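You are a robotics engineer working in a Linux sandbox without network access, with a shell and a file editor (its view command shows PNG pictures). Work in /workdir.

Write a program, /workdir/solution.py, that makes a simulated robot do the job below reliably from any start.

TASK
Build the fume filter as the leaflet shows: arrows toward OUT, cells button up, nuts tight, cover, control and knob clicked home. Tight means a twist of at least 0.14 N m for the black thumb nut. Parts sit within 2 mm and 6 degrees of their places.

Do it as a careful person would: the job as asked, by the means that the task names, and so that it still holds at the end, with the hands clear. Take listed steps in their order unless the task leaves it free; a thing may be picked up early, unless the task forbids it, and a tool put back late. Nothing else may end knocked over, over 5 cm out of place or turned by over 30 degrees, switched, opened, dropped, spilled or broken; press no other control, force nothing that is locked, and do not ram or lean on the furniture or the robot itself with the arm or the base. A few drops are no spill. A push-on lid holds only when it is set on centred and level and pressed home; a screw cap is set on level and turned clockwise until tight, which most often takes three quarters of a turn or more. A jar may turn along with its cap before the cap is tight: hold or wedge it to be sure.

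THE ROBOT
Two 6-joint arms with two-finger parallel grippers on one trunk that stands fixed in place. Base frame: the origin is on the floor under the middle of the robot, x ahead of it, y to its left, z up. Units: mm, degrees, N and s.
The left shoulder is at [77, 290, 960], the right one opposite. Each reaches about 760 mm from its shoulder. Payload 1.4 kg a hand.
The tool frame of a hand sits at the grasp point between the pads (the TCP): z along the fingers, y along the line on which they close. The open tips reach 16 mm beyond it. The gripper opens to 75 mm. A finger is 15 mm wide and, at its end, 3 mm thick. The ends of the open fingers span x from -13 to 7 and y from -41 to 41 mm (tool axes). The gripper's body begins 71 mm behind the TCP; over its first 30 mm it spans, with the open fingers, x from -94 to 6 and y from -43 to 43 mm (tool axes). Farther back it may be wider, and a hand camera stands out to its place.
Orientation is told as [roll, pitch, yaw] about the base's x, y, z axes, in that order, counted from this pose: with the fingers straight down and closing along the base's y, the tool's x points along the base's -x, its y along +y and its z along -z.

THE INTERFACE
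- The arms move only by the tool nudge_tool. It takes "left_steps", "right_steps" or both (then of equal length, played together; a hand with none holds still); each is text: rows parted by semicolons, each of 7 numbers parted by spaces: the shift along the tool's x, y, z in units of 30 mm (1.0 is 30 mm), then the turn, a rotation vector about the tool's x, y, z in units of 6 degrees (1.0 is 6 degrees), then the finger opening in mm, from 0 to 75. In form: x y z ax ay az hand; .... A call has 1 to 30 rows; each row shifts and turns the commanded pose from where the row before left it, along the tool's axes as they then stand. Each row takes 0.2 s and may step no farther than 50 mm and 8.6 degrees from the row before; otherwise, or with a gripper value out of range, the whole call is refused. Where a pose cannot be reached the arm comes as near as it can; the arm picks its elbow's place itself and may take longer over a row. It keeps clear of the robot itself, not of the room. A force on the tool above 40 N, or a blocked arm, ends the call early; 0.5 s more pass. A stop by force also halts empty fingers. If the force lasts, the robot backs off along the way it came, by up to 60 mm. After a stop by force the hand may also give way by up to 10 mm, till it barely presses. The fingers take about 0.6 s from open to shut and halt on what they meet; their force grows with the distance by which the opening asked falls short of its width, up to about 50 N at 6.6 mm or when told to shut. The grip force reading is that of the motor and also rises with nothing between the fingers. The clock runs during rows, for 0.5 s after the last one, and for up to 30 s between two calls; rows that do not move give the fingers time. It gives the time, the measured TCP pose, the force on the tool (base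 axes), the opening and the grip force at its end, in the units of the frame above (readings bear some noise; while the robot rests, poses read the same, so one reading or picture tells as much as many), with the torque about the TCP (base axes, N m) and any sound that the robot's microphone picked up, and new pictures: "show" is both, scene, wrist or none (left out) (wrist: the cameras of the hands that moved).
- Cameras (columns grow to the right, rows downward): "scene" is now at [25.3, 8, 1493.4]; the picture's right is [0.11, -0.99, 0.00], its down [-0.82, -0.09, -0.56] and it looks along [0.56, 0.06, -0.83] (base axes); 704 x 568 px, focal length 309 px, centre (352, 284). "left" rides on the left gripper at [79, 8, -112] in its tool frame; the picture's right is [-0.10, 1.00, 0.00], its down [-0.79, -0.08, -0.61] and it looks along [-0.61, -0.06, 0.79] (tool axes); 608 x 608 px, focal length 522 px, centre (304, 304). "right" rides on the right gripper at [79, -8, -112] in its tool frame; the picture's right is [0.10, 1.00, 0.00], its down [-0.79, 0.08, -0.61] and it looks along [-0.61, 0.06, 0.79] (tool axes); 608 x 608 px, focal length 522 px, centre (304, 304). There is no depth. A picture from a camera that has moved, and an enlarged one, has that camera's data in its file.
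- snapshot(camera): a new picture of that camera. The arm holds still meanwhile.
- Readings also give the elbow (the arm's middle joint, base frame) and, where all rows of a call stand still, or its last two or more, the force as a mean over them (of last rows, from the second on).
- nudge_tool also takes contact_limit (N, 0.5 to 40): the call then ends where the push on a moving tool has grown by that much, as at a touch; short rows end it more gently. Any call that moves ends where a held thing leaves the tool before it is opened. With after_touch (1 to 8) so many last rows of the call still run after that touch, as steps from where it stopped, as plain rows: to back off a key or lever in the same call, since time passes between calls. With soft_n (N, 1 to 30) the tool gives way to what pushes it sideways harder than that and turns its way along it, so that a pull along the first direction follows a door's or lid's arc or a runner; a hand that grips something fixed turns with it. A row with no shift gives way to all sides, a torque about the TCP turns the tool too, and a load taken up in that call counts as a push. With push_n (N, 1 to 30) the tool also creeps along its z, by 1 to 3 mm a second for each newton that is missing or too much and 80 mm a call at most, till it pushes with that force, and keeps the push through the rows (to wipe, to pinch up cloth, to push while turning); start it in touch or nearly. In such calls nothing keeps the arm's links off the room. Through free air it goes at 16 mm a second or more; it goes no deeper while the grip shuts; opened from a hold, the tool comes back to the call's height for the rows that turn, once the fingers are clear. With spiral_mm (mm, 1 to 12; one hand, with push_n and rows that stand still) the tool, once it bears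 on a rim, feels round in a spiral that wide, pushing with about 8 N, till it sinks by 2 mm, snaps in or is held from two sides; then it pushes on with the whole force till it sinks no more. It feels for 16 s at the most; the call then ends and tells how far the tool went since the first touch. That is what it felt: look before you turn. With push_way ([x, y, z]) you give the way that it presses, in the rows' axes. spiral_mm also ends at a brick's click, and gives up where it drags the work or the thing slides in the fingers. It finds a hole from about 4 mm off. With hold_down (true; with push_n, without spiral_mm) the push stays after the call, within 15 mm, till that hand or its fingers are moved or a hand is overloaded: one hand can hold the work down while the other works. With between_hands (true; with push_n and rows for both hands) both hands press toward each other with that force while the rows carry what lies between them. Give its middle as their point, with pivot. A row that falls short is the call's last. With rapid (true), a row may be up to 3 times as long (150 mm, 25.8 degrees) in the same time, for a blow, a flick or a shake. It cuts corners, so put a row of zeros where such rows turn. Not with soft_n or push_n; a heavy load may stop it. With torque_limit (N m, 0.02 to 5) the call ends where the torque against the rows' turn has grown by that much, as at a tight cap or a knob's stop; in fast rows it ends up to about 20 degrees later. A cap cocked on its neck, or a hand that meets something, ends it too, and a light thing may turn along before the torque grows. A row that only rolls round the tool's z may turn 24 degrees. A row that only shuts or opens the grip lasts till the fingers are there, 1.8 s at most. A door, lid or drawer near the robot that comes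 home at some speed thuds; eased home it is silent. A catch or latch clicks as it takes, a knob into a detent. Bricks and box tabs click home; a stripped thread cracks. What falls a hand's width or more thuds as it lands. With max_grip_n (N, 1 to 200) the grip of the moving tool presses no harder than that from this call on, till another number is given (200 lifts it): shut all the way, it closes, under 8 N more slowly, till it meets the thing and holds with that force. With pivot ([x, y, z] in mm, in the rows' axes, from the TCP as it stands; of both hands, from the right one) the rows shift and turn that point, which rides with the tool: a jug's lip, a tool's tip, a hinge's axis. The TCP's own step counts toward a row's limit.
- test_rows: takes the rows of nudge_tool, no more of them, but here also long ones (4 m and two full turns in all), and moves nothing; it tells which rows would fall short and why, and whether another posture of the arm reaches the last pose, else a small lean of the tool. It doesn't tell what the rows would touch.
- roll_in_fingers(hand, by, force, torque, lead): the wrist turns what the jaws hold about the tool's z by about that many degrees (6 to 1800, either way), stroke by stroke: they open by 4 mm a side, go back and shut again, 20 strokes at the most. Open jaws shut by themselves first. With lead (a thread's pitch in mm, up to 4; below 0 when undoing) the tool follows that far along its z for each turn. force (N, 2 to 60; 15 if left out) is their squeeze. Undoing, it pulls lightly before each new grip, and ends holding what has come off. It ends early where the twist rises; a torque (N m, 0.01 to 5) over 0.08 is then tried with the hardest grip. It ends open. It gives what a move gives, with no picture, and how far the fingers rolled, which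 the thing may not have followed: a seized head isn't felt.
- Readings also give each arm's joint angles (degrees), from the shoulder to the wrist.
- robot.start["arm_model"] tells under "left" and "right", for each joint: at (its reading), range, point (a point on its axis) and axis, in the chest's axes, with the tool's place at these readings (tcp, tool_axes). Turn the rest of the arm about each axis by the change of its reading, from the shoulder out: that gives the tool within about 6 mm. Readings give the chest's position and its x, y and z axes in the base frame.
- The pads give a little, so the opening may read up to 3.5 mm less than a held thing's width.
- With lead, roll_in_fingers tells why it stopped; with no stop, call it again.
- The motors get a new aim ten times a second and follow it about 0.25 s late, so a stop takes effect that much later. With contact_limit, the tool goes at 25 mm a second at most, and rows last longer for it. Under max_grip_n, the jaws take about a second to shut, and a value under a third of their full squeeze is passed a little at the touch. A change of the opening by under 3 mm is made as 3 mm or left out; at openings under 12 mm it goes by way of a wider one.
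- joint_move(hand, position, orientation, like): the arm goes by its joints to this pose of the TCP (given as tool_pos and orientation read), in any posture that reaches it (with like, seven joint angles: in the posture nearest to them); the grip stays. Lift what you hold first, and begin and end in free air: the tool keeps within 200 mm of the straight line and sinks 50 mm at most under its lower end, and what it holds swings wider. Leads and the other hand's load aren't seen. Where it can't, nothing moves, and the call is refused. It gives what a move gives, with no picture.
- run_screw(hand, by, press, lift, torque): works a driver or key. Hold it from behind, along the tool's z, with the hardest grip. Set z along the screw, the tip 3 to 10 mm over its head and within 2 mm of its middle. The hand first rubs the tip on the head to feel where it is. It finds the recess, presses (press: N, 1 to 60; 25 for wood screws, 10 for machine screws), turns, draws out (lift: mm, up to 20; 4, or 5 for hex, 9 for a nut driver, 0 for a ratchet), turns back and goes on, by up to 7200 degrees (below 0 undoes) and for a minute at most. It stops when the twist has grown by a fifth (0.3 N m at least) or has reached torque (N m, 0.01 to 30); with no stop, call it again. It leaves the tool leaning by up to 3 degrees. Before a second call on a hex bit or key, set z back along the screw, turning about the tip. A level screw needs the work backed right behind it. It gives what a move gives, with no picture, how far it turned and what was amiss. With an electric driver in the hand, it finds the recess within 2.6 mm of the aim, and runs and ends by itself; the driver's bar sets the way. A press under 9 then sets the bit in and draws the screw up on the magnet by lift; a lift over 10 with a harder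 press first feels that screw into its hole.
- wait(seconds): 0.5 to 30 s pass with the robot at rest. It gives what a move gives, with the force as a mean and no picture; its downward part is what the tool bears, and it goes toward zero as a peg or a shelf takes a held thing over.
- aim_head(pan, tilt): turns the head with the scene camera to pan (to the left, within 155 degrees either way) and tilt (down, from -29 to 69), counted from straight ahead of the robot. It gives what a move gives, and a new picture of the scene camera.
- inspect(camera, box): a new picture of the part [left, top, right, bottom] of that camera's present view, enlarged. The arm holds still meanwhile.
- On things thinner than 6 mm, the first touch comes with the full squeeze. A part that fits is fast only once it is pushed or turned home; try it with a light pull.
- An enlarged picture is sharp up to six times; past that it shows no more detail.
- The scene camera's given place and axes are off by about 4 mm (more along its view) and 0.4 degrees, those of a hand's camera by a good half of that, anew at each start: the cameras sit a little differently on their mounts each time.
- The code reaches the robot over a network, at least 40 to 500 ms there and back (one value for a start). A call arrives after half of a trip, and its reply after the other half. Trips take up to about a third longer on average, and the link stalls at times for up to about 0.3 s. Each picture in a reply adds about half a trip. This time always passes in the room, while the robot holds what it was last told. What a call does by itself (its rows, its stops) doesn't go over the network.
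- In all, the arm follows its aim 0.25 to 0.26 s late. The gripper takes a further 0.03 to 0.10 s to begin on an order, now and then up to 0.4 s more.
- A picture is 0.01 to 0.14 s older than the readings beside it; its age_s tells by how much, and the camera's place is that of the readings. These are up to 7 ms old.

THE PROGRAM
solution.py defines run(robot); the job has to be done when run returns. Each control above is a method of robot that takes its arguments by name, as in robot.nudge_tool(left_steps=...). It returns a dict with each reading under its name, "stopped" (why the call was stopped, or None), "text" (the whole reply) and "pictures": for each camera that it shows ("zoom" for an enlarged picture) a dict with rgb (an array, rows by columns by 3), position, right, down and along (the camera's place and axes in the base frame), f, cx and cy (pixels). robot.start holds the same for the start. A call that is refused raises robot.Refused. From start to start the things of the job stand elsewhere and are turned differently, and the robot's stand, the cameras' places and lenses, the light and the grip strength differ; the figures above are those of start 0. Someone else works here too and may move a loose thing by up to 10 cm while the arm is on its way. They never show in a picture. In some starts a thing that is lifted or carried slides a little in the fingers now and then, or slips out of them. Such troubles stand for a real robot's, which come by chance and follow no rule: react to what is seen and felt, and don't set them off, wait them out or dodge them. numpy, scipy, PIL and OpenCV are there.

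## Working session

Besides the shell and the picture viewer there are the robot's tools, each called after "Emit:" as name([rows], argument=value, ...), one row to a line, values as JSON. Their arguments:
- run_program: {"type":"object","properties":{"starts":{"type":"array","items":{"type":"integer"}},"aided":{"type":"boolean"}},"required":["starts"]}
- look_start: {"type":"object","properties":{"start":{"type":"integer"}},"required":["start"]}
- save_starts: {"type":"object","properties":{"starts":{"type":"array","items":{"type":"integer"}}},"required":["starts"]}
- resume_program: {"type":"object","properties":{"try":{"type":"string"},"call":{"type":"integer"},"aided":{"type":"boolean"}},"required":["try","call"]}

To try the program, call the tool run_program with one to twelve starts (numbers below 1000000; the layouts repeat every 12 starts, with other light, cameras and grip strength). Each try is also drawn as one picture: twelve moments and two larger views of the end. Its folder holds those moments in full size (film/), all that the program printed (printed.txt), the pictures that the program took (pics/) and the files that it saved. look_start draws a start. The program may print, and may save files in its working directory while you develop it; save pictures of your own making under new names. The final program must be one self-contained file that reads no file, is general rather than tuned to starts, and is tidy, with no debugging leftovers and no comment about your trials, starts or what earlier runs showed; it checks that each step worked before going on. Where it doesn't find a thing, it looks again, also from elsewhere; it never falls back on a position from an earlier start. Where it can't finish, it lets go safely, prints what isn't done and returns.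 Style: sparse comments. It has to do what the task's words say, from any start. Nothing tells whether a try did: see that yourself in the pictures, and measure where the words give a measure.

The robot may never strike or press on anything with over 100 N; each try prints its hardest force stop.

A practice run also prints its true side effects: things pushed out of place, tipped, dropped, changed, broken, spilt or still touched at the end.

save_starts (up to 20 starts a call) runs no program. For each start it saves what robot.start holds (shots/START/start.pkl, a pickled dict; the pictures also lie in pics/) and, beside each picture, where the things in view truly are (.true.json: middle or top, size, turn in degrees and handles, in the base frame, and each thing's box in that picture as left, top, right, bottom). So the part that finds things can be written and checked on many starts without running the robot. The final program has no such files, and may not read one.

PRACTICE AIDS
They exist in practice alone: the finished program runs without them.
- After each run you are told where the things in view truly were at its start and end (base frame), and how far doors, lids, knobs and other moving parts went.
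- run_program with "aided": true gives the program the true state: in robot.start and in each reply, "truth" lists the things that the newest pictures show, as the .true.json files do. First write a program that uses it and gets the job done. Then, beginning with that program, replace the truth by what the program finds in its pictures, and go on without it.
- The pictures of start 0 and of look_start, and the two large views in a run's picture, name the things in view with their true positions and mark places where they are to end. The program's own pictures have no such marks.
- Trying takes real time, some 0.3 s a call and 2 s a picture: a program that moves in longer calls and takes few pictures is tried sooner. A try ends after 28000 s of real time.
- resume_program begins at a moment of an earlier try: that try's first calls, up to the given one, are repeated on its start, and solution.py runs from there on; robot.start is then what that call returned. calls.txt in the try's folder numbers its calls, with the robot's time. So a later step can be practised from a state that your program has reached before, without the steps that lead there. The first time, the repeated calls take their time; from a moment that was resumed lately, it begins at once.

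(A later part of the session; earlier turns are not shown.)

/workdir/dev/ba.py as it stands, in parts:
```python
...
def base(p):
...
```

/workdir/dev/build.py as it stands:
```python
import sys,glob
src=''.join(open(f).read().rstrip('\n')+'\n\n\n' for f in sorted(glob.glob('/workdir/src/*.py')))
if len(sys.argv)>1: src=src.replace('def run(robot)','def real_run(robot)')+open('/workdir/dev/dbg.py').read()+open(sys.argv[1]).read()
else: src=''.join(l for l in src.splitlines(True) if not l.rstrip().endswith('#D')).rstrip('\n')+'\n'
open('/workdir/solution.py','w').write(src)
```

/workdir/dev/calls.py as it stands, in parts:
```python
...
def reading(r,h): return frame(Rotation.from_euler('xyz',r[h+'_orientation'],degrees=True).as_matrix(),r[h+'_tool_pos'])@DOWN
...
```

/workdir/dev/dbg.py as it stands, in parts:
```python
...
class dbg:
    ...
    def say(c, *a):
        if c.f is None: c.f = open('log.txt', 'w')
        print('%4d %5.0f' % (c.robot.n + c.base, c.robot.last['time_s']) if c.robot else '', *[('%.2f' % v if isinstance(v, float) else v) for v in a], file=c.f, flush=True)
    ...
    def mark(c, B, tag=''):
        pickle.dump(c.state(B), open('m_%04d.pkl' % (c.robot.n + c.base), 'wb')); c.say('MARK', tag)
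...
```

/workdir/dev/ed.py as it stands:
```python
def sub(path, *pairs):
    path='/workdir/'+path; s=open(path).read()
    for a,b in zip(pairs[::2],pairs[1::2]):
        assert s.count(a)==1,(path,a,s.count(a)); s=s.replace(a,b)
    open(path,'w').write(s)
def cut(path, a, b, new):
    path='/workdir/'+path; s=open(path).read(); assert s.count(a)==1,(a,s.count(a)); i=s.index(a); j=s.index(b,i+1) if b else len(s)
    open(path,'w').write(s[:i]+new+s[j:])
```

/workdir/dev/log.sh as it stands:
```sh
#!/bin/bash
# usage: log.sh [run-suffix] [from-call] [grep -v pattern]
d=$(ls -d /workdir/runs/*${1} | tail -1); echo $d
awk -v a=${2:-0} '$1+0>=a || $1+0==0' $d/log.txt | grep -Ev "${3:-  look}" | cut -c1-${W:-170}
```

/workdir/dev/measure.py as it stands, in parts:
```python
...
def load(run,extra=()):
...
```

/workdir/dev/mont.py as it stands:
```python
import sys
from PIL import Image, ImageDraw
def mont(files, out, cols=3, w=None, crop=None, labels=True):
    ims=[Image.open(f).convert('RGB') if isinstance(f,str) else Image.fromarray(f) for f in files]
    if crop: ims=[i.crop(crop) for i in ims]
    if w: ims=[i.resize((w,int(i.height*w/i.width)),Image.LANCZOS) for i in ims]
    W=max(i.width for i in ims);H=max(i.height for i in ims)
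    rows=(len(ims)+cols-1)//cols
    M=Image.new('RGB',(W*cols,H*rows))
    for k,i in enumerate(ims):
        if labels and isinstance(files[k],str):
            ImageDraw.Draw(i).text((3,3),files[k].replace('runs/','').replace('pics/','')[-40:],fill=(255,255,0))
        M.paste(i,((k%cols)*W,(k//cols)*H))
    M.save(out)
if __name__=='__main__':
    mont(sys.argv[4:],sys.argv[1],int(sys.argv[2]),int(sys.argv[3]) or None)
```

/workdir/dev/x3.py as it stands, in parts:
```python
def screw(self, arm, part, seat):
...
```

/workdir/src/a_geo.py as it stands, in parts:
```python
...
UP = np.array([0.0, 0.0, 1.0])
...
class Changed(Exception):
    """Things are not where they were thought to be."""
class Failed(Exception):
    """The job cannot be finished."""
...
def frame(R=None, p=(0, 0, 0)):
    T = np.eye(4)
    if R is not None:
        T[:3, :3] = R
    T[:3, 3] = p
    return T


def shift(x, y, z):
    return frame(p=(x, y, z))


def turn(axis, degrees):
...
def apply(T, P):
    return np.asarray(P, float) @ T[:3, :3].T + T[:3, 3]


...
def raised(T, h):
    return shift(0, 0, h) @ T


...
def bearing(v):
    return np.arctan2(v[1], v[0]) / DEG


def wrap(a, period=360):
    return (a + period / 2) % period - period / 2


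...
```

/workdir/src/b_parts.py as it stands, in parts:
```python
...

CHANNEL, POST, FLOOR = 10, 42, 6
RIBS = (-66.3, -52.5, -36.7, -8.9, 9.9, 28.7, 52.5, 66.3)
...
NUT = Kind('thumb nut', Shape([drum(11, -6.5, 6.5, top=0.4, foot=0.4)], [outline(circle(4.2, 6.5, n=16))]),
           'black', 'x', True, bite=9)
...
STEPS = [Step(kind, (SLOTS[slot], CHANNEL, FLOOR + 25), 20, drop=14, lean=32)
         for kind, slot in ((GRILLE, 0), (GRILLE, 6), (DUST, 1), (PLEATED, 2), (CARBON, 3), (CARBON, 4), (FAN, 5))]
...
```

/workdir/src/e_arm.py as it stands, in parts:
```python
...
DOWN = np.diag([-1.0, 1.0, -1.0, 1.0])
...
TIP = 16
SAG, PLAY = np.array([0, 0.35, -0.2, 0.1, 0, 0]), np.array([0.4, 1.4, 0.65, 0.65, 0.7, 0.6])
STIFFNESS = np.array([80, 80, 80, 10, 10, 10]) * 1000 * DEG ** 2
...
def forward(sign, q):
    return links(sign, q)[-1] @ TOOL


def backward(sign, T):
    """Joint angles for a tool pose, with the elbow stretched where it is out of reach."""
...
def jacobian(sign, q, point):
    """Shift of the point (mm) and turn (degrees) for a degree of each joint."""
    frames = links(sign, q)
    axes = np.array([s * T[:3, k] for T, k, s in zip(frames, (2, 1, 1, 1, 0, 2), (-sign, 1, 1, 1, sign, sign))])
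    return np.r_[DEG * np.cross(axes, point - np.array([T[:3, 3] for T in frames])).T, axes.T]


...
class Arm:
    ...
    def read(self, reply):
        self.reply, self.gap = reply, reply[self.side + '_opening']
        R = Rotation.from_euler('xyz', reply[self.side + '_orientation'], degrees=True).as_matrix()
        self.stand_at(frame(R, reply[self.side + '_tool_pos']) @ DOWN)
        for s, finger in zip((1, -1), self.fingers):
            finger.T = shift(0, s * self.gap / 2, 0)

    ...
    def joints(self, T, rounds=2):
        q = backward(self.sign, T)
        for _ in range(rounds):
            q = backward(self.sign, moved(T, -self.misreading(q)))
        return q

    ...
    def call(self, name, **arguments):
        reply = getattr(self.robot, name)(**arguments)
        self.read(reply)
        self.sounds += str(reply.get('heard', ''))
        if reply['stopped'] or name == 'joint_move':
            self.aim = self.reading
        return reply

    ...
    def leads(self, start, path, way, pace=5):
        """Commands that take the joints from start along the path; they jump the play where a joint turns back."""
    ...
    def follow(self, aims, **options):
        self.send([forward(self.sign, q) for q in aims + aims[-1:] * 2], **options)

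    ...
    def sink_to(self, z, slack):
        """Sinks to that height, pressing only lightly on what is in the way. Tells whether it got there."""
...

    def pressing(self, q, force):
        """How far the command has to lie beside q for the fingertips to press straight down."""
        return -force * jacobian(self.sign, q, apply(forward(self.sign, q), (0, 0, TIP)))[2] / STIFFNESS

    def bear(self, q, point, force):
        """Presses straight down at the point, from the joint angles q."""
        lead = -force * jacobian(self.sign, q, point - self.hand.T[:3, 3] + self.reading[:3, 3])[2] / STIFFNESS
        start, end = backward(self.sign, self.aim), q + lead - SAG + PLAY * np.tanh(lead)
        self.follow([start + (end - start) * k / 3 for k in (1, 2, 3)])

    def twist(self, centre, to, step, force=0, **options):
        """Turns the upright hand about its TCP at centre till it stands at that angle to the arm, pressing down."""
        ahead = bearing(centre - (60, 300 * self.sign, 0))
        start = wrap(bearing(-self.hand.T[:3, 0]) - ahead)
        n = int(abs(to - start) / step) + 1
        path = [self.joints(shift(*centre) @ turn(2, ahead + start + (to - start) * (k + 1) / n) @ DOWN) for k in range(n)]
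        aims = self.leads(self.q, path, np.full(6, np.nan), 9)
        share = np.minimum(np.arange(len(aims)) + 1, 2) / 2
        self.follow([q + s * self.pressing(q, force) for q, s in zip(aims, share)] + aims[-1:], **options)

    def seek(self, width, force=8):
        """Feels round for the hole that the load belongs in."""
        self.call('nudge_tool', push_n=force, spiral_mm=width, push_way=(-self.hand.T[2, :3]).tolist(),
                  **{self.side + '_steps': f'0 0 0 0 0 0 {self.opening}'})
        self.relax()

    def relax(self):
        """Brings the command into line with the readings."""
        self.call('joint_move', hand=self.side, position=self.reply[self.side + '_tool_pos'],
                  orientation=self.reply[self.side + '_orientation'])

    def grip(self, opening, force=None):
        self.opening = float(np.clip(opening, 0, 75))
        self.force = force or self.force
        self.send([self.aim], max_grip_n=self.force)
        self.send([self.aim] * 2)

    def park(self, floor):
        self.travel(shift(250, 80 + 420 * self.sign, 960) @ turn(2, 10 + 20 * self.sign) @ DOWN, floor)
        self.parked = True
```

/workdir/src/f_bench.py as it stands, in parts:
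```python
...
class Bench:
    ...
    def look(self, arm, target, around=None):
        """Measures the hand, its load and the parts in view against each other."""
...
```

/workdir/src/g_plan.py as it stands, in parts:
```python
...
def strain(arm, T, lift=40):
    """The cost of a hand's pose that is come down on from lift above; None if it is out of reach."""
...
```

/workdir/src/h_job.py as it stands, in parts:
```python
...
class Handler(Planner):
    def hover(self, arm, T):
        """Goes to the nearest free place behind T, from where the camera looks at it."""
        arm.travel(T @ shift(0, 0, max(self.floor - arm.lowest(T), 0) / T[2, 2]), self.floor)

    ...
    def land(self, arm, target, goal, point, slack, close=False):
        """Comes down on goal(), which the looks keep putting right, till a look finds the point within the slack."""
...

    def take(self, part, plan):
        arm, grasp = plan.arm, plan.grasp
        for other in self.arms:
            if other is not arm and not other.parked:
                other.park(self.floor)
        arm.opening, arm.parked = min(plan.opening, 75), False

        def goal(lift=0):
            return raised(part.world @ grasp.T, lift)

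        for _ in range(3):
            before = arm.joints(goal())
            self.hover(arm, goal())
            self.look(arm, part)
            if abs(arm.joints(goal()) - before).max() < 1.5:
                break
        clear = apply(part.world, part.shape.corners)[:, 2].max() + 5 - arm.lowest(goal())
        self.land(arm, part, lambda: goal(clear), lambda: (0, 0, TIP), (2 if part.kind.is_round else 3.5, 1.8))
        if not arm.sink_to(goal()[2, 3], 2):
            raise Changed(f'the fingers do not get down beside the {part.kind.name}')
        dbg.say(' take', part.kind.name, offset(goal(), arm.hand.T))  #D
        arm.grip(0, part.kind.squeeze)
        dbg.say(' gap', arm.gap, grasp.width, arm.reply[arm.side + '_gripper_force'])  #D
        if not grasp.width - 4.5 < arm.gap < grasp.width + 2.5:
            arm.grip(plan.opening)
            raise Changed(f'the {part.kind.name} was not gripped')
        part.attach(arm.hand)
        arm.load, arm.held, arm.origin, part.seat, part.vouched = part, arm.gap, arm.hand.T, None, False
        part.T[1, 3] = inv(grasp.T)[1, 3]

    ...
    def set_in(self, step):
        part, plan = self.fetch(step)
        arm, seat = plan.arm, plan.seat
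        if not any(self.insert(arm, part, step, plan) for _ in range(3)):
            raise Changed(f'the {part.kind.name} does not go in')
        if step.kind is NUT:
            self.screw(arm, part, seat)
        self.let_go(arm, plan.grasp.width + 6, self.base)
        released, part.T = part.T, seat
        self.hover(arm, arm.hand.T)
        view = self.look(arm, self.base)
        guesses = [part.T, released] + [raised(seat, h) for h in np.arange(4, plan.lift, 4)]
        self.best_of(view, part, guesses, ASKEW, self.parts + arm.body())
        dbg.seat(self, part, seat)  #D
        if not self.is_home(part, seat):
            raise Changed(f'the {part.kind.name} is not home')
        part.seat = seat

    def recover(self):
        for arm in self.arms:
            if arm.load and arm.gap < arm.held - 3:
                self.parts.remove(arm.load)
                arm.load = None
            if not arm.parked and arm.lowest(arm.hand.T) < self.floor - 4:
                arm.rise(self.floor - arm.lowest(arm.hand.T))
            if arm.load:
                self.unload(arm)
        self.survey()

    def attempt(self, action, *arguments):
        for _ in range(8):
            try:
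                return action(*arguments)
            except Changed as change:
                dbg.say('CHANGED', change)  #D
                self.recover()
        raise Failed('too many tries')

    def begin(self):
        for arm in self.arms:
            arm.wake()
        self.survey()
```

```bash
cd /workdir && W=150 dev/log.sh "" 0 "  look|MARK| take| gap|settle|landed" | sed 's/\.0,/,/g; s/\.0\]/]/g' | head -170
```

```text
/workdir/runs/030_start0
  54   100 fetch hood [ 634.5 -227.3  758.3] right 7.18 60.00 29.65
  99   172    down [ 0.1 -0.   0.1 -0.  -0.  -0. ] [-0.2  1.3  0.8 -1.1 -0.3 -0.3] [-0.35, -0.27, 3.36]
 100   174    press 5 [-1.4  0.8 -0.7  0.   0.1  0. ] [-0.2  2.4  1.4  0.4 -1.2 -0.2] [1.43, 1.16, 7.4]
 103   176    seen [-0.6  0.   0.9 -1.2 -1.2 -0.1] [-0.1 -0.  -0.1  0.  -0.1 -0.1] [0.33, -0.36, 0.26]
 109   183 SEAT hood [ 0.  10.  50.1] [ 0.5 -0.2  1.3 -1.5 -0.1 -0.1] true [-0.1  8.5 50. ] yaw 0.00 tilt 0 [767, 814] real 51
 109   183 fetch damper ring [ 521.1 -180.   738.8] right 3.33 18.05 0.01
 126   212    down [ 0.8 -0.4 -0.9  0.4  0.4 -0.1] [-0.   1.6  0.3 -0.7 -0.5 -0.4] [0, -0.14, 2.47]
 127   213    press 5 [ 0.9 -0.8 -1.9  0.1  0.2 -0.1] [-0.1  2.5  1.3 -0.6  1.8 -0.1] [4.02, 1.36, 8.79]
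 130   215    seen [-0.6  0.5  0.3 -0.2 -0.6 -0.1] [-0.   0.1 -0.3  0.1  0.3 -0. ] [6.39, 2.67, 2.27]
 136   222 SEAT damper ring [ 0. 52. 65.] [ 0.2 -0.5  0.7  1.  -0.9 -0.1] true [-0.2 50.2 65. ] yaw 45.00 tilt 0 [801, 809] real 83
 136   222 fetch thumb nut [ 447.1 -259.9  741.3] right 1.54 22.07 0.01
 158   254    down [ 1.1 -0.2 -0.3 -0.1 -0.4 -0.2] [-0.2  1.8  0.4 -0.5 -0.7 -0.6] [-0.01, 0.1, 2.55]
 159   255    press 5 [ 1.5 -0.8 -1.1 -0.4 -0.5 -0.2] [-0.   2.3  1.6 -1.1  1.7 -0.1] [1.93, 1, 7.61]
 162   257    seen [ 0.9  0.1  0.1 -0.2 -0.3 -0. ] [-0.   0.  -0.1 -0.1  0.3 -0. ] [0.43, 0.29, -0.06]
 164   261    first q6 90.3 [1.3 1.5 7.4] [4.44, 1.83, -0.9] tz 0.08 j6lag 0.9 21.10
 169   271    truth [('base', [428, -44, 780], -135, 0), (' nut', [464, -81, 821], -103, 0)]
 170   272    back 80.5 q6 -87.8 [-1.2  0.6 -0.7] [6.14, 3.96, -0.5] tz -0.01 j6lag -0.8 38.10
 175   284    turned q6 90.3 [ 1.7 -1.7 -1.7] [-0.79, -0.09, 0.07] tz 0.08 j6lag 0.8 21.40
 180   294    truth [('base', [428, -44, 780], -135, 0), (' nut', [464, -81, 820], 69, 0)]
 181   295    back 80.3 q6 -87.9 [-2.6  1.2 -0.1] [4.85, 2.74, -0.67] tz -0.03 j6lag -0.5 38.40
 186   308    turned q6 90.4 [ 2.3 -1.9 -1.1] [-1.13, -1.55, 0.21] tz 0.08 j6lag 0.7 21.40
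 191   318    truth [('base', [428, -44, 780], -135, 0), (' nut', [465, -81, 820], -121, 0)]
 192   319    back 79.7 q6 -87.6 [-2.   2.2 -0.5] [5.78, 3.52, -0.74] tz -0.04 j6lag -0.7 38.40
 197   332    turned q6 89.9 [ 2.8 -2.6 -1.9] [5.02, 1.43, 0.13] tz 0.07 j6lag 1.2 21.10
 202   342    truth [('base', [428, -44, 780], -135, 0), (' nut', [465, -80, 819], 50, 0)]
 203   343    back 77.9 q6 -87.8 [-0.3  0.8 -0.2] [5.72, 3.22, -0.67] tz -0.01 j6lag -0.5 38.20
 208   356    turned q6 90.1 [ 3.3 -1.7 -0.5] [1.05, 0.26, 0.25] tz 0.08 j6lag 1.0 21.10
 213   366    truth [('base', [429, -44, 780], -135, 0), (' nut', [466, -80, 819], -138, 0)]
 214   368    back 77.6 q6 -87.7 [-0.4 -0.4 -1. ] [5.85, 3.22, -1.05] tz -0.04 j6lag -0.5 38.20
 219   381    turned q6 89.9 [ 2.9 -1.2 -1.6] [2.07, 0.69, -0.16] tz 0.07 j6lag 1.2 21.40
 224   391    truth [('base', [429, -44, 780], -134, 0), (' nut', [466, -80, 818], 34, 0)]
 225   392    back 77.6 q6 -87.7 [-0.2  0.4 -0.9] [6.06, 3.52, -0.6] tz -0.01 j6lag -0.5 38.40
 230   405    turned q6 90.1 [ 3.  -0.6 -1.1] [2.62, 0.4, 0.32] tz 0.06 j6lag 1.0 21.40
 235   415    truth [('base', [429, -44, 780], -134, 0), (' nut', [467, -80, 818], -154, 0)]
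 236   416    back 76.9 q6 -87.8 [-0.7  0.6 -0.7] [5.7, 3.06, -0.72] tz 0.00 j6lag -0.4 38.40
 241   429    turned q6 90.0 [ 3.2 -2.  -1.3] [5.73, 2.3, 0.24] tz 0.07 j6lag 1.2 21.40
 246   439    truth [('base', [430, -44, 780], -134, 0), (' nut', [467, -80, 817], 17, 0)]
 247   440    back 76.0 q6 -87.8 [ 0.2 -0.  -1.6] [5.03, 2.87, -0.79] tz -0.04 j6lag -0.3 38.50
 252   452    turned q6 90.0 [ 3.9 -1.6 -1. ] [5.1, 1.97, -0.01] tz 0.08 j6lag 1.1 21.10
 257   462    truth [('base', [430, -44, 780], -134, 0), (' nut', [468, -80, 817], -173, 0)]
 258   464    back 75.6 q6 -87.7 [ 0.2 -0.8 -0.9] [6.09, 3.54, -0.64] tz -0.02 j6lag -0.4 38.10
 263   476    turned q6 90.5 [ 2.8 -1.3 -1.5] [0.51, 0.29, -0.03] tz 0.05 j6lag 0.7 21.10
 268   486    truth [('base', [430, -44, 780], -134, 0), (' nut', [468, -80, 816], -2, 0)]
 269   488    back 75.0 q6 -87.6 [-0.4  0.9 -1.5] [6.17, 3.84, -0.52] tz -0.01 j6lag -0.4 38.20
 274   500    turned q6 90.3 [ 3.6 -2.5 -1.8] [7.18, 2.28, 0.85] tz 0.06 j6lag 0.9 21.10
 279   510    truth [('base', [430, -44, 780], -133, 0), (' nut', [468, -79, 816], 169, 0)]
 280   512    back 74.2 q6 -87.8 [-0.  -0.3 -1.9] [5.65, 3.24, -1.2] tz -0.06 j6lag -0.2 38.20
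 285   524    turned q6 90.3 [ 3.3 -0.7 -2.1] [5.64, 1.5, 0.77] tz 0.07 j6lag 0.9 21.30
 290   534    truth [('base', [431, -44, 780], -133, 0), (' nut', [468, -79, 815], -20, 0)]
 291   535    back 74.3 q6 -87.7 [ 0.2 -1.2 -1.8] [6.25, 3.72, -0.84] tz -0.07 j6lag -0.3 38.20
 294   545    > nudge_tool stopped in row 26 (right hand): the held thing left the tool; the commanded pose is now the measured one
 295   546    STOP q6 53.4 [16.7 -7.7 -8.8] [-1.59, 0.1, -0.01] tz -0.06 j6lag 0.2 0.00
 299   553    truth [('base', [431, -43, 780], -133, 0), (' nut', [469, -79, 815], -63, 0)]
 300   554    back 73.3 q6 -64.1 [-3.1  1.2 -2. ] [6.16, 3.56, -0.31] tz -0.02 j6lag 0.3 37.90
 306   560    tight q6 -64.4 [-2.8  2.  -7.2] [2.98, 2.37, 20.58] tz -0.04 j6lag 1.4 20.60
 307   560    truth [('base', [430, -43, 780], -133, 0), (' nut', [468, -79, 815], -63, 0)]
 311   564    tight q6 -61.5 [-2.2  1.1 -7.2] [-1.61, -1.48, 17.87] tz 0.20 j6lag 3.2 20.70
 312   564    truth [('base', [430, -43, 780], -133, 0), (' nut', [468, -79, 815], -66, 0)]
 316   568    tight q6 -57.3 [-1.8  0.8 -7.3] [-0.99, -1.08, 18.12] tz 0.27 j6lag 3.7 20.80
 317   568    truth [('base', [430, -43, 780], -133, 0), (' nut', [468, -79, 815], -69, 0)]
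 321   572    tight q6 -52.4 [-1.5  0.7 -7.2] [-1.12, -1.09, 18.11] tz 0.27 j6lag 3.5 20.80
 322   572    truth [('base', [430, -43, 780], -133, 0), (' nut', [468, -79, 815], -73, 0)]
 326   576    tight q6 -48.5 [-1.2  0.7 -7.5] [-1.05, -0.67, 17.82] tz 0.36 j6lag 4.1 20.80
 327   576    truth [('base', [430, -43, 780], -133, 0), (' nut', [468, -79, 815], -74, 0)]
 331   580    tight q6 -43.9 [-0.6  0.5 -7.6] [-1.72, -1.23, 17.85] tz 0.39 j6lag 4.1 20.80
 332   580    truth [('base', [430, -43, 780], -133, 0), (' nut', [468, -79, 815], -76, 0)]
 336   584    tight q6 -39.6 [-0.2  0.6 -7.5] [-1.21, -0.8, 17.93] tz 0.43 j6lag 4.4 20.80
 337   584    truth [('base', [430, -43, 780], -134, 0), (' nut', [468, -79, 815], -79, 0)]
 341   588    tight q6 -34.8 [-0.2  0.6 -7.5] [-1.34, -1.3, 17.82] tz 0.42 j6lag 4.2 20.70
 342   588    truth [('base', [430, -43, 780], -134, 0), (' nut', [468, -79, 815], -81, 0)]
 346   591    tight q6 -30.2 [ 0.2  0.8 -7.7] [-1.74, -1.41, 17.87] tz 0.41 j6lag 4.1 20.80
 347   591    truth [('base', [430, -44, 780], -134, 0), (' nut', [467, -79, 815], -82, 0)]
 351   595    tight q6 -25.9 [ 1.   1.4 -7.6] [-0.31, -0.36, 18.37] tz 0.43 j6lag 4.3 20.80
 352   595    truth [('base', [430, -44, 780], -134, 0), (' nut', [467, -79, 815], -83, 0)]
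 356   599    tight q6 -21.6 [ 1.6  1.7 -7.5] [-2.27, -1.67, 17.51] tz 0.47 j6lag 4.5 21.00
 357   599    truth [('base', [430, -44, 780], -134, 0), (' nut', [467, -80, 815], -84, 0)]
 361   603    tight q6 -16.2 [ 2.8  2.1 -7.5] [-2.73, -1.46, 17.87] tz 0.36 j6lag 3.6 20.70
 362   603    truth [('base', [430, -44, 780], -134, 0), (' nut', [467, -80, 815], -85, 0)]
 366   607    tight q6 -12.1 [ 3.7  2.5 -7.3] [0.28, -0.42, 18.35] tz 0.45 j6lag 4.0 20.70
 367   607    truth [('base', [430, -44, 780], -134, 0), (' nut', [467, -80, 815], -86, 0)]
 371   611    tight q6 -6.5 [ 5.2  2.5 -7.3] [-2.67, -1.47, 17.86] tz 0.26 j6lag 2.9 20.20
 372   611    truth [('base', [430, -44, 780], -134, 0), (' nut', [467, -80, 815], -86, 0)]
 376   615    tight q6 -1.3 [ 6.6  2.4 -7. ] [-2.27, -1.2, 17.58] tz 0.10 j6lag 2.2 19.60
 377   615    truth [('base', [430, -44, 780], -134, 0), (' nut', [467, -80, 815], -87, 0)]
 381   619    tight q6 2.5 [ 7.7  2.3 -7.1] [1.5, 0.62, 18.93] tz 0.26 j6lag 3.0 19.20
 382   619    truth [('base', [430, -44, 780], -134, 0), (' nut', [467, -80, 815], -87, 0)]
 386   623    tight q6 8.5 [ 9.5  1.6 -7. ] [-1.22, -0.38, 18.48] tz 0.03 j6lag 1.5 17.80
 387   623    truth [('base', [430, -44, 780], -134, 0), (' nut', [467, -80, 815], -87, 0)]
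 389   625    > nudge_tool stopped in row 1 (right hand): the held thing left the tool; the commanded pose is now the measured one
 391   627    tight q6 13.6 [15.6  2.8 -8.8] [-2.18, -1.01, 1.46] tz 0.01 j6lag 0.0 0.00
 392   627    truth [('base', [429, -43, 780], -134, 0), (' nut', [466, -80, 815], -87, 0)]
 396   631    tight q6 18.2 [ 15.    1.8 -12.4] [-0.78, -0.46, 17.45] tz 0.11 j6lag 0.9 0.00
 397   631    truth [('base', [429, -43, 780], -134, 0), (' nut', [466, -80, 815], -87, 0)]
 401   635    tight q6 22.8 [ 15.6   1.  -12.5] [3.8, 1.9, 18.74] tz 0.09 j6lag 0.8 0.00
 402   635    truth [('base', [429, -43, 780], -134, 0), (' nut', [466, -80, 815], -87, 0)]
 406   639    tight q6 27.3 [ 15.8   0.8 -12.7] [3, 0.99, 18.44] tz 0.07 j6lag 1.0 0.00
 407   639    truth [('base', [429, -43, 780], -134, 0), (' nut', [466, -80, 815], -87, 0)]
 411   643    tight q6 32.1 [ 15.9   0.5 -12.6] [3.89, 1.57, 18.77] tz 0.09 j6lag 0.7 0.00
 412   643    truth [('base', [428, -43, 780], -134, 0), (' nut', [466, -80, 815], -87, 0)]
 416   647    tight q6 36.7 [ 15.7   0.2 -12.7] [4.24, 1.22, 19.02] tz 0.10 j6lag 0.7 0.00
 417   647    truth [('base', [428, -43, 780], -134, 0), (' nut', [466, -80, 815], -87, 0)]
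 421   650    tight q6 41.5 [ 15.8  -0.4 -12.7] [-0.89, -0.78, 17.14] tz 0.07 j6lag 0.6 0.00
 422   650    truth [('base', [428, -43, 780], -134, 0), (' nut', [465, -80, 815], -87, 0)]
 426   654    tight q6 46.2 [ 16.2  -1.1 -12.6] [3.33, 1.43, 18.73] tz 0.09 j6lag 0.6 0.00
 427   654    truth [('base', [428, -43, 780], -135, 0), (' nut', [465, -80, 815], -87, 0)]
 431   658    tight q6 50.7 [ 16.1  -1.  -12.7] [4.11, 0.87, 19.07] tz 0.09 j6lag 0.8 0.00
 432   658    truth [('base', [428, -43, 780], -135, 0), (' nut', [465, -80, 815], -87, 0)]
 437   666    truth [('base', [428, -44, 780], -135, 0), (' nut', [465, -81, 815], -88, 0)]
 438   668    back 73.4 q6 -62.9 [ 1.8  1.8 -4.5] [5.38, 3.23, -1.58] tz -0.05 j6lag -0.7 37.90
 444   674    tight q6 -63.3 [-0.3  1.1 -9.6] [2.49, 1.25, 21.07] tz -0.02 j6lag 0.4 21.00
 445   674    truth [('base', [429, -45, 780], -134, 0), (' nut', [466, -81, 815], -87, 0)]
 449   678    tight q6 -60.6 [ 0.4  0.  -9.6] [-1.48, -1.97, 19.42] tz 0.33 j6lag 2.4 21.00
 450   678    truth [('base', [429, -45, 780], -134, 0), (' nut', [466, -81, 815], -89, 0)]
 454   681    tight q6 -56.3 [ 0.7  0.  -9.6] [-1.02, -0.96, 19.18] tz 0.31 j6lag 2.8 21.00
 455   681    truth [('base', [429, -45, 780], -134, 0), (' nut', [466, -81, 815], -92, 0)]
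 459   685    tight q6 -51.9 [  0.9   0.2 -10.4] [-0.54, -0.56, 19.38] tz 0.32 j6lag 3.0 21.00
 460   685    truth [('base', [429, -45, 780], -134, 0), (' nut', [466, -81, 815], -93, 0)]
 464   689    tight q6 -46.9 [  1.3   0.2 -10.6] [-1.62, -0.43, 18.42] tz 0.29 j6lag 2.7 21.10
 465   689    truth [('base', [429, -45, 780], -134, 0), (' nut', [466, -81, 815], -94, 0)]
 469   693    tight q6 -42.7 [  1.4   0.3 -10.8] [-1.96, -0.98, 18.38] tz 0.29 j6lag 3.0 21.10
 470   693    truth [('base', [429, -45, 780], -134, 0), (' nut', [466, -81, 815], -95, 0)]
 474   697    tight q6 -37.9 [  1.9   0.3 -11. ] [-2.58, -1.28, 18.7] tz 0.33 j6lag 2.7 20.80
 475   697    truth [('base', [429, -45, 780], -134, 0), (' nut', [466, -81, 815], -96, 0)]
 479   701    tight q6 -33.0 [  2.3   0.3 -11.3] [-1.49, -0.16, 18.88] tz 0.29 j6lag 2.5 20.80
 480   701    truth [('base', [429, -45, 780], -134, 0), (' nut', [466, -81, 815], -97, 0)]
 484   705    tight q6 -28.6 [  2.5   0.  -11.4] [-2.7, -1.39, 18.29] tz 0.35 j6lag 2.6 20.80
 485   705    truth [('base', [429, -45, 780], -134, 0), (' nut', [466, -81, 815], -98, 0)]
 489   709    tight q6 -24.4 [  2.7   0.1 -11.7] [-2.51, -1.96, 18.2] tz 0.36 j6lag 2.8 20.80
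 490   709    truth [('base', [429, -45, 780], -134, 0), (' nut', [466, -81, 815], -99, 0)]
 494   712    tight q6 -19.8 [  3.1   0.1 -11.9] [-3.01, -1.43, 18.27] tz 0.40 j6lag 2.8 20.70
 495   712    truth [('base', [429, -45, 780], -134, 0), (' nut', [466, -81, 815], -100, 0)]
 499   716    tight q6 -15.2 [  3.5   0.1 -12.1] [0.46, 0.23, 19.1] tz 0.35 j6lag 2.7 20.70
 500   716    truth [('base', [429, -45, 780], -134, 0), (' nut', [466, -81, 815], -101, 0)]
 504   720    tight q6 -10.9 [  4.3  -0.2 -12.2] [-0.58, -0.01, 18.88] tz 0.39 j6lag 2.9 20.80
 505   720    truth [('base', [429, -45, 780], -134, 0), (' nut', [466, -81, 815], -103, 0)]
 509   724    tight q6 -5.3 [  4.7  -0.3 -12.1] [1.96, 1.39, 19.25] tz 0.24 j6lag 1.8 20.80
 510   724    truth [('base', [429, -45, 780], -134, 0), (' nut', [466, -81, 815], -109, 0)]
 514   728    tight q6 -0.9 [  4.7  -0.6 -11.9] [-0.15, 0.11, 19.08] tz 0.27 j6lag 1.9 20.80
 515   728    truth [('base', [429, -45, 780], -135, 0), (' nut', [466, -81, 815], -114, 0)]
 519   732    tight q6 3.5 [  4.9  -1.  -12. ] [-1.71, -1.11, 18.93] tz 0.27 j6lag 2.0 20.80
 520   732    truth [('base', [429, -45, 780], -135, 0), (' nut', [466, -81, 815], -119, 0)]
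 524   736    tight q6 8.0 [  5.3  -1.2 -12.1] [3.92, 1.45, 20.49] tz 0.29 j6lag 2.0 20.80
 525   736    truth [('base', [429, -45, 780], -135, 0), (' nut', [466, -81, 815], -124, 0)]
 529   740    tight q6 12.5 [  5.4  -1.6 -12.1] [3.95, 1.99, 20.96] tz 0.32 j6lag 2.1 20.80
 530   740    truth [('base', [429, -45, 780], -135, 0), (' nut', [466, -81, 815], -129, 0)]
 534   744    tight q6 16.9 [  5.6  -1.9 -11.9] [3.97, 1.65, 20.69] tz 0.35 j6lag 2.2 20.80
 535   744    truth [('base', [429, -45, 780], -135, 0), (' nut', [466, -81, 815], -134, 0)]
 539   748    tight q6 21.5 [  5.8  -2.7 -12.2] [3.33, 1.05, 20.82] tz 0.36 j6lag 2.1 20.80
 540   748    truth [('base', [429, -45, 780], -135, 0), (' nut', [466, -81, 815], -139, 0)]
 544   752    tight q6 25.9 [  5.9  -3.1 -12.2] [1.79, 0.6, 20.16] tz 0.34 j6lag 2.4 20.80
 545   752    truth [('base', [429, -45, 780], -135, 0), (' nut', [466, -82, 815], -143, 0)]
 549   756    tight q6 30.7 [  5.7  -3.3 -12.3] [2.85, 0.52, 20.64] tz 0.34 j6lag 2.2 20.80
 550   756    truth [('base', [429, -45, 780], -135, 0), (' nut', [466, -82, 815], -148, 0)]
 554   760    tight q6 34.8 [  5.6  -3.6 -12.4] [2.36, 0.41, 20.73] tz 0.33 j6lag 2.6 20.80
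 555   760    truth [('base', [429, -45, 780], -135, 0), (' nut', [466, -82, 815], -152, 0)]
 559   764    tight q6 39.4 [  5.3  -4.  -12.6] [2.46, 0.21, 20.81] tz 0.36 j6lag 2.7 20.80
 560   764    truth [('base', [429, -45, 780], -135, 0), (' nut', [465, -82, 815], -156, 0)]
 564   767    tight q6 43.9 [  5.3  -4.3 -12.7] [2.28, 0.03, 20.54] tz 0.39 j6lag 2.9 20.80
 565   767    truth [('base', [429, -45, 780], -135, 0), (' nut', [465, -82, 815], -160, 0)]
 569   771    tight q6 48.5 [  4.9  -4.7 -12.8] [1.88, -0.18, 20.93] tz 0.40 j6lag 3.0 20.80
 570   771    truth [('base', [429, -45, 780], -135, 0), (' nut', [465, -82, 815], -163, 0)]
 573   774 Traceback (most recent call last):
  File "solution.py", line 1611, in run
    try: go(robot)
         ~~^^^^^^^
  File "solution.py", line 1648, in go
    B.attempt(B.set_in, st)
    ~~~~~~~~~^^^^^^^^^^^^^^
  File "solution.py", line 1517, in attempt
```

```bash
cd /workdir && python - <<'E'
import pickle
C=pickle.load(open('/workdir/runs/030_start0/calls.pkl','rb'))
for i,(n,k,r) in enumerate(C):
    if r.get('heard'): print(i+55,n,r['heard'])
print(C[450][2]['text'][:1500])
print([(i+55,r['right_gripper_force']) for i,(n,k,r) in enumerate(C) if 'right_gripper_force' in r and i+55 in (175,186,291,306,336,371,444,479,509,559)])
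E
cat runs/030_start0/printed.txt | tail -5; ls runs/030_start0/film | head -20; ls runs/030_start0/pics | tail -3
```

```text
taken
[(175, 14.1), (186, 13.6), (291, 0.1), (306, 50.0), (336, 50.1), (371, 49.9), (444, 49.7), (479, 49.8), (509, 50.2), (559, 50.1)]
    ~~~~~~~~~~^^^^^^^^^^^^^^^^^
  File "solution.py", line 1643, in screw
    raise Failed('done')
<run_path>.Failed: done

00_99s.png
01_123s.png
02_155s.png
03_188s.png
04_222s.png
05_260s.png
06_329s.png
07_402s.png
08_474s.png
09_562s.png
10_691s.png
11_774s.png
616_right.png
621_right.json
621_right.png
```

```bash
cd /workdir
ls runs/012_start0 runs/012_start0/pics | head -70 | tr '\n' ' '; cat dev/data.py; python -c "
import json;L=json.load(open('dev/layouts.json'));print(type(L), list(L)[:3] if isinstance(L,dict) else L[0][:1])"
```

```text
runs/012_start0: calls.txt film film.png log.pkl pics printed.txt solution.py  runs/012_start0/pics: 000_left.json 000_left.png 000_right.json 000_right.png 000_scene.json 000_scene.png 002_right.json 002_right.png 004_zoom.json 004_zoom.png 005_right.json 005_right.png 006_zoom.json 006_zoom.png 007_right.json 007_right.png 009_zoom.json 009_zoom.png 010_right.json 010_right.png 011_zoom.json 011_zoom.png 012_right.json 012_right.png 014_zoom.json 014_zoom.png 015_right.json 015_right.png 017_zoom.json 017_zoom.png 018_right.json 018_right.png 019_zoom.json 019_zoom.png 020_right.json 020_right.png 022_zoom.json 022_zoom.png 023_right.json 023_right.png 025_zoom.json 025_zoom.png 026_right.json 026_right.png 027_zoom.json 027_zoom.png 028_right.json 028_right.png 030_zoom.json 030_zoom.png 031_right.json 031_right.png 033_zoom.json 033_zoom.png 034_right.json 034_right.png 035_zoom.json 035_zoom.png 036_right.json 036_right.png import sys,pickle,json,time,glob; sys.path.insert(0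,'/workdir/dev')
from mont import mont
import kin
for f in sorted(glob.glob('/workdir/src/[a-g]_*.py')): exec(open(f).read())
np.set_printoptions(precision=2,suppress=True,linewidth=200)
KIND={'filter base':BASE,'filter grille':GRILLE,'dust filter':DUST,'pleated filter':PLEATED,'carbon cartridge':CARBON,'filter fan':FAN,'filter hood':HOOD,'damper ring':RING,'battery cell':CELL,'black thumb nut':NUT,'cell cover':COVER,'speed control':CONTROL,'speed knob':KNOB}
LAY=json.load(open('/workdir/dev/layouts.json'))
def true_parts(s): return [Part(KIND[t['name']],resting(KIND[t['name']],turn(2,t['yaw']),*t['centre'][:2],740)) for t in LAY[str(s%12)]]
def surveys():
    for d in sorted(glob.glob('/workdir/runs/014_start*')):
        L=pickle.load(open(d+'/log.pkl','rb'))
        if len(L)<5: continue
        a,b=[l[2]['pictures']['zoom'] for l in L[-2:]]
        yield int(d.split('start')[1]),{**a,'rgb':np.hstack([a['rgb'],b['rgb']])}
    for s in range(12):
        for f in sorted(glob.glob(f'/workdir/runs/004_start{s}/pics/*_zoom.png'))[1:3]:
            p=json.load(open(f[:-4]+'.json'));p['rgb']=cv2.imread(f)[:,:,::-1].copy(); yield s,p
def overlay(v,nodes,others,z=1,g=.7):
    im=cv2.resize((255*(v.rgb/255.)**g).astype(np.uint8),None,fx=z,fy=z,interpolation=cv2.INTER_CUBIC)
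    for nd in nodes:
        E=v.contour(nd,others)
        if not len(E): continue
        _,u,n,_=v.normals(nd,E)
        for a,b in zip((u+.5)*z-.5,n):
            t=np.array([b[1],-b[0]])*1.5
            cv2.line(im,tuple(((a-t)*16).astype(int).tolist()),tuple(((a+t)*16).astype(int).tolist()),(255,255,0),1,cv2.LINE_AA,4)
    return im
<class 'dict'> ['0', '1', '2']
```

```bash
cd /workdir && python - <<'E'
exec(open('dev/ed.py').read())
sub('src/h_job.py',"""        if step.kind is NUT:
            self.screw(arm, part, seat)
""","",
"""        part.seat = seat

    def recover(self):""","""        part.seat = seat
        return part

    def tighten(self, nut):
        \"\"\"Runs the nut down in half turns. The hand presses down meanwhile, so that the base does not turn along.\"\"\"
        def centre():
            return apply(self.base.world, (*nut.seat[:2, 3], 70 + TIP))

        def effort(arm):
            costs = [strain(arm, arm.upright(centre(), a), 30) for a in (-95, 0, 95)]
            return np.inf if None in costs else sum(costs)

        arm, idle = min(self.arms, key=effort), [0.1]
        if effort(arm) == np.inf:
            raise Failed('the nut is out of reach')
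        self.turn_to(arm, 38)
        self.hover(arm, arm.upright(centre(), 95))
        self.look(arm, self.base)
        self.land(arm, self.base, lambda: raised(arm.upright(centre(), 95), 24), lambda: (0, 0, TIP), (2, 2))
        if not arm.sink_to(centre()[2], 2):
            raise Changed('the fingers do not get down beside the nut')
        for _ in range(20):
            arm.grip(0, 50)
            if abs(arm.gap - 21) > 2.5:
                raise Changed('the nut was not gripped')
            try:
                arm.twist(np.r_[centre()[:2], arm.hand.T[2, 3] - 3], -95, 6.5, 11, torque_limit=0.1)
                idle.append(arm.torque(1))
                dbg.say('  stroke', idle[-1], arm.hand.T[:3, 3] - centre(), nut.seat[2, 3])  #D
                nut.seat = raised(nut.seat, max(NUT_HOME - nut.seat[2, 3], -0.53))
            except Changed as e:
                dbg.say('  stop', e, arm.q[5])  #D
                if abs(arm.gap - 21) > 2.5:
                    raise
                if arm.wring(np.median(idle) + 0.24) > np.median(idle) + 0.19:
                    break
            arm.grip(38)
            arm.twist(centre(), 95, 7.9)
            self.look(arm, self.base)
        else:
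            raise Changed('the nut does not get tight')
        arm.grip(38)
        self.hover(arm, arm.hand.T)
        nut.seat, nut.T = None, frame(nut.seat[:3, :3], (*nut.seat[:2, 3], NUT_HOME))
        seat = nut.T
        self.look(arm, self.base)
        dbg.seat(self, nut, seat)  #D
        nut.seat = seat

    def recover(self):""",
"""        for other in self.arms:
            if other is not arm and not other.parked:
                other.park(self.floor)
        arm.opening, arm.parked = min(plan.opening, 75), False
""","""        self.turn_to(arm, plan.opening)
""",
"""    def take(self, part, plan):""","""    def turn_to(self, arm, opening):
        \"\"\"Gives the bench over to this arm.\"\"\"
        for other in self.arms:
            if other is not arm and not other.parked:
                other.park(self.floor)
        arm.opening, arm.parked = min(opening, 75), False

    def take(self, part, plan):""",
"""                self.parts.remove(arm.load)
                arm.load = None
""","""                self.parts.remove(arm.load)
                arm.load = None
            if not arm.load and not arm.parked and arm.opening < arm.gap - 3:
                arm.relax()
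                arm.grip(arm.gap + 8)
""")
open('src/h_job.py','a').write('''
    def build(self):
        self.begin()
        self.attempt(self.bring_base)
        for step in STEPS:
            part = self.attempt(self.set_in, step)
            if step.kind is NUT:
                self.attempt(self.tighten, part)
            dbg.mark(self)  #D
        for arm in self.arms:
            arm.park(self.floor)
''')
cut('src/e_arm.py','    def pressing(','    def seek(','''    def pressing(self, q, force):
        """How far the command has to lie beside q for the fingertips to press straight down."""
        return -force * jacobian(self.sign, q, apply(forward(self.sign, q), (0, 0, TIP)))[2] / STIFFNESS

    def bear(self, q, point, force):
        """Presses straight down at the point, from the joint angles q."""
        lead = -force * jacobian(self.sign, q, point - self.hand.T[:3, 3] + self.reading[:3, 3])[2] / STIFFNESS
        start, end = backward(self.sign, self.aim), q + lead - SAG + PLAY * np.tanh(lead)
        self.follow([start + (end - start) * k / 3 for k in (1, 2, 3)])

    def upright(self, centre, roll):
        """The hand pointing straight down, rolled against the way that the arm stretches."""
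        return shift(*centre) @ turn(2, bearing(centre - (60, 300 * self.sign, 0)) + roll) @ DOWN

    def roll(self):
        return wrap(bearing(self.hand.T[:3, 0]) - bearing(self.upright(self.hand.T[:3, 3], 0)[:3, 0]))

    def twist(self, centre, to, step, force=0, **options):
        """Rolls the upright hand about its TCP, pressing down on the way."""
        rolls = np.linspace(self.roll(), to, int(abs(to - self.roll()) / step) + 2)[1:]
        aims = self.leads(self.q, [self.joints(self.upright(centre, a)) for a in rolls], np.full(6, np.nan), 9)
        self.follow([q + self.pressing(q, force) for q in aims[:1] + aims] + aims[-1:], **options)

    def torque(self, readings):
        """The clockwise twist that the hand gives, with the wrist's own friction."""
        return np.mean([self.call('wait', seconds=0.5)[self.side + '_ft_torque'][2] for _ in range(readings)])

    def wring(self, torque):
        """Rolls clockwise by small steps till the twist is reached. Returns the greatest twist."""
        centre, start, most = self.hand.T[:3, 3] - 4 * UP, self.roll(), 0
        for roll in np.arange(start, max(start - 36, -112), -3):
            q = self.joints(self.upright(centre, roll))
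            self.follow([q - SAG + self.pressing(q, 18)])
            most = max(most, self.torque(4))
            dbg.say('  wring', roll, most, self.q[5], self.gap)  #D
            if most > torque:
                break
        self.relax()
        return most

''')
sub('src/b_parts.py',"CHANNEL, POST, FLOOR = 10, 42, 6","CHANNEL, POST, FLOOR, NUT_HOME = 10, 42, 6, 75.2")
E
cat > dev/x1.py <<'E'
def go(robot):
    Handler(robot).build()
E
python dev/build.py dev/x1.py; grep -l "fetch pleated" runs/*/log.txt
```

```text
runs/019_start0/log.txt
```

Emit:
run_program(starts=[0,3], aided=true)

```text
start 0: the program ran to its end; ended at 1586 s after 1000 calls; force stops 0; side effects: none; picture: runs/031_start0/film.png
truly, at the start (base frame, mm): filter base middle [560.0, -7.0, 780.0], turned -68.0 degrees; filter grille middle [443.0, 383.0, 765.0], turned -81.0 degrees; dust filter middle [397.0, 202.0, 765.0], turned -67.0 degrees; pleated filter middle [569.0, 238.0, 765.0], turned -84.0 degrees; carbon cartridge middle [483.0, 264.0, 765.0], turned -98.0 degrees; carbon cartridge middle [561.0, 144.0, 765.0], turned -89.0 degrees; filter fan middle [566.0, 301.0, 765.0], turned -94.0 degrees; filter grille middle [691.0, 122.0, 765.0], turned -123.0 degrees; filter hood middle [627.0, -223.0, 764.0], turned -95.0 degrees; damper ring middle [512.0, -137.0, 744.0], turned -92.0 degrees; battery cell middle [508.0, 199.0, 758.0], turned -125.0 degrees; damper ring middle [515.0, -175.0, 744.0], turned -91.0 degrees; battery cell middle [376.0, 69.0, 758.0], turned -62.0 degrees; black thumb nut middle [442.0, -256.0, 747.0], turned -81.0 degrees; black thumb nut middle [557.0, -337.0, 747.0], turned -113.0 degrees; cell cover middle [431.0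, -197.0, 752.0], turned -59.0 degrees
truly, at the end (base frame, mm): filter base middle [419.0, -44.0, 780.0], turned -136.0 degrees; filter grille middle [407.0, -66.0, 762.0], turned 134.0 degrees; dust filter middle [397.0, 202.0, 765.0], turned -67.0 degrees; pleated filter middle [569.0, 238.0, 765.0], turned -84.0 degrees; carbon cartridge middle [483.0, 264.0, 765.0], turned -98.0 degrees; carbon cartridge middle [561.0, 144.0, 765.0], turned -89.0 degrees; filter fan middle [566.0, 301.0, 765.0], turned -94.0 degrees; filter grille middle [469.0, -10.0, 771.0], turned -136.0 degrees; filter hood middle [627.0, -223.0, 764.0], turned -95.0 degrees; damper ring middle [512.0, -137.0, 744.0], turned -92.0 degrees; battery cell middle [508.0, 199.0, 758.0], turned -125.0 degrees; damper ring middle [515.0, -175.0, 744.0], turned -91.0 degrees; battery cell middle [376.0, 69.0, 758.0], turned -62.0 degrees; black thumb nut middle [442.0, -256.0, 747.0], turned -81.0 degrees; black thumb nut middle [557.0, -337.0, 747.0], turned -113.0 degrees; cell cover middle [431.0, -197.0, 752.0], turned -59.0 degrees
~^^^^^^^
  File "solution.py", line 1698, in go
    Handler(robot).build()
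    ~~~~~~~~~~~~~~~~~~~~^^
  File "solution.py", line 1604, in build
    part = self.attempt(self.set_in, step)
  File "solution.py", line 1593, in attempt
    raise Failed('too many tries')
<run_path>.Failed: too many tries

start 3: the program ran to its end; ended at 792 s after 433 calls; force stops 0; side effects: none; picture: runs/031_start3/film.png
truly, at the start (base frame, mm): filter base middle [559.0, 22.0, 780.0], turned -64.0 degrees; filter grille middle [530.0, 283.0, 765.0], turned -53.0 degrees; dust filter middle [396.0, 207.0, 765.0], turned -102.0 degrees; pleated filter middle [535.0, 356.0, 765.0], turned -61.0 degrees; carbon cartridge middle [422.0, 258.0, 765.0], turned -95.0 degrees; carbon cartridge middle [679.0, 191.0, 765.0], turned -82.0 degrees; filter fan middle [601.0, 259.0, 765.0], turned -109.0 degrees; filter grille middle [677.0, 147.0, 765.0], turned -93.0 degrees; filter hood middle [720.0, -197.0, 764.0], turned -88.0 degrees; damper ring middle [392.0, -28.0, 744.0], turned -102.0 degrees; battery cell middle [395.0, 90.0, 758.0], turned -117.0 degrees; damper ring middle [516.0, -122.0, 744.0], turned -72.0 degrees; battery cell middle [518.0, 213.0, 758.0], turned -92.0 degrees; black thumb nut middle [463.0, -362.0, 747.0], turned -62.0 degrees; cell cover middle [395.0, -299.0, 752.0], turned -47.0 degrees; speed control middle [386.0, -143.0, 755.0], turned -104.0 degrees
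truly, at the end (base frame, mm): filter base middle [435.0, -43.0, 780.0], turned -135.0 degrees; filter grille middle [484.0, -9.0, 771.0], turned -135.0 degrees; dust filter middle [396.0, 207.0, 765.0], turned -102.0 degrees; pleated filter middle [535.0, 356.0, 765.0], turned -61.0 degrees; carbon cartridge middle [422.0, 258.0, 765.0], turned -95.0 degrees; carbon cartridge middle [679.0, 191.0, 765.0], turned -82.0 degrees; filter fan middle [601.0, 259.0, 765.0], turned -109.0 degrees; filter grille middle [493.0, 124.0, 765.0], turned -106.0 degrees; filter hood middle [720.0, -197.0, 764.0], turned -88.0 degrees; damper ring middle [427.0, -217.0, 744.0], turned -132.0 degrees; battery cell middle [395.0, 90.0, 758.0], turned -117.0 degrees; damper ring middle [486.0, -202.0, 744.0], turned -72.0 degrees; battery cell middle [518.0, 213.0, 758.0], turned -92.0 degrees; black thumb nut middle [572.0, -217.0, 747.0], turned -71.0 degrees; black thumb nut middle [463.0, -362.0, 747.0], turned -62.0 degrees; cell cover middle [395.0, -299.0, 752.0], turned -47.0 degrees
~^^^^^^^
  File "solution.py", line 1698, in go
    Handler(robot).build()
    ~~~~~~~~~~~~~~~~~~~~^^
  File "solution.py", line 1604, in build
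    part = self.attempt(self.set_in, step)
  File "solution.py", line 1593, in attempt
    raise Failed('too many tries')
<run_path>.Failed: too many tries
```

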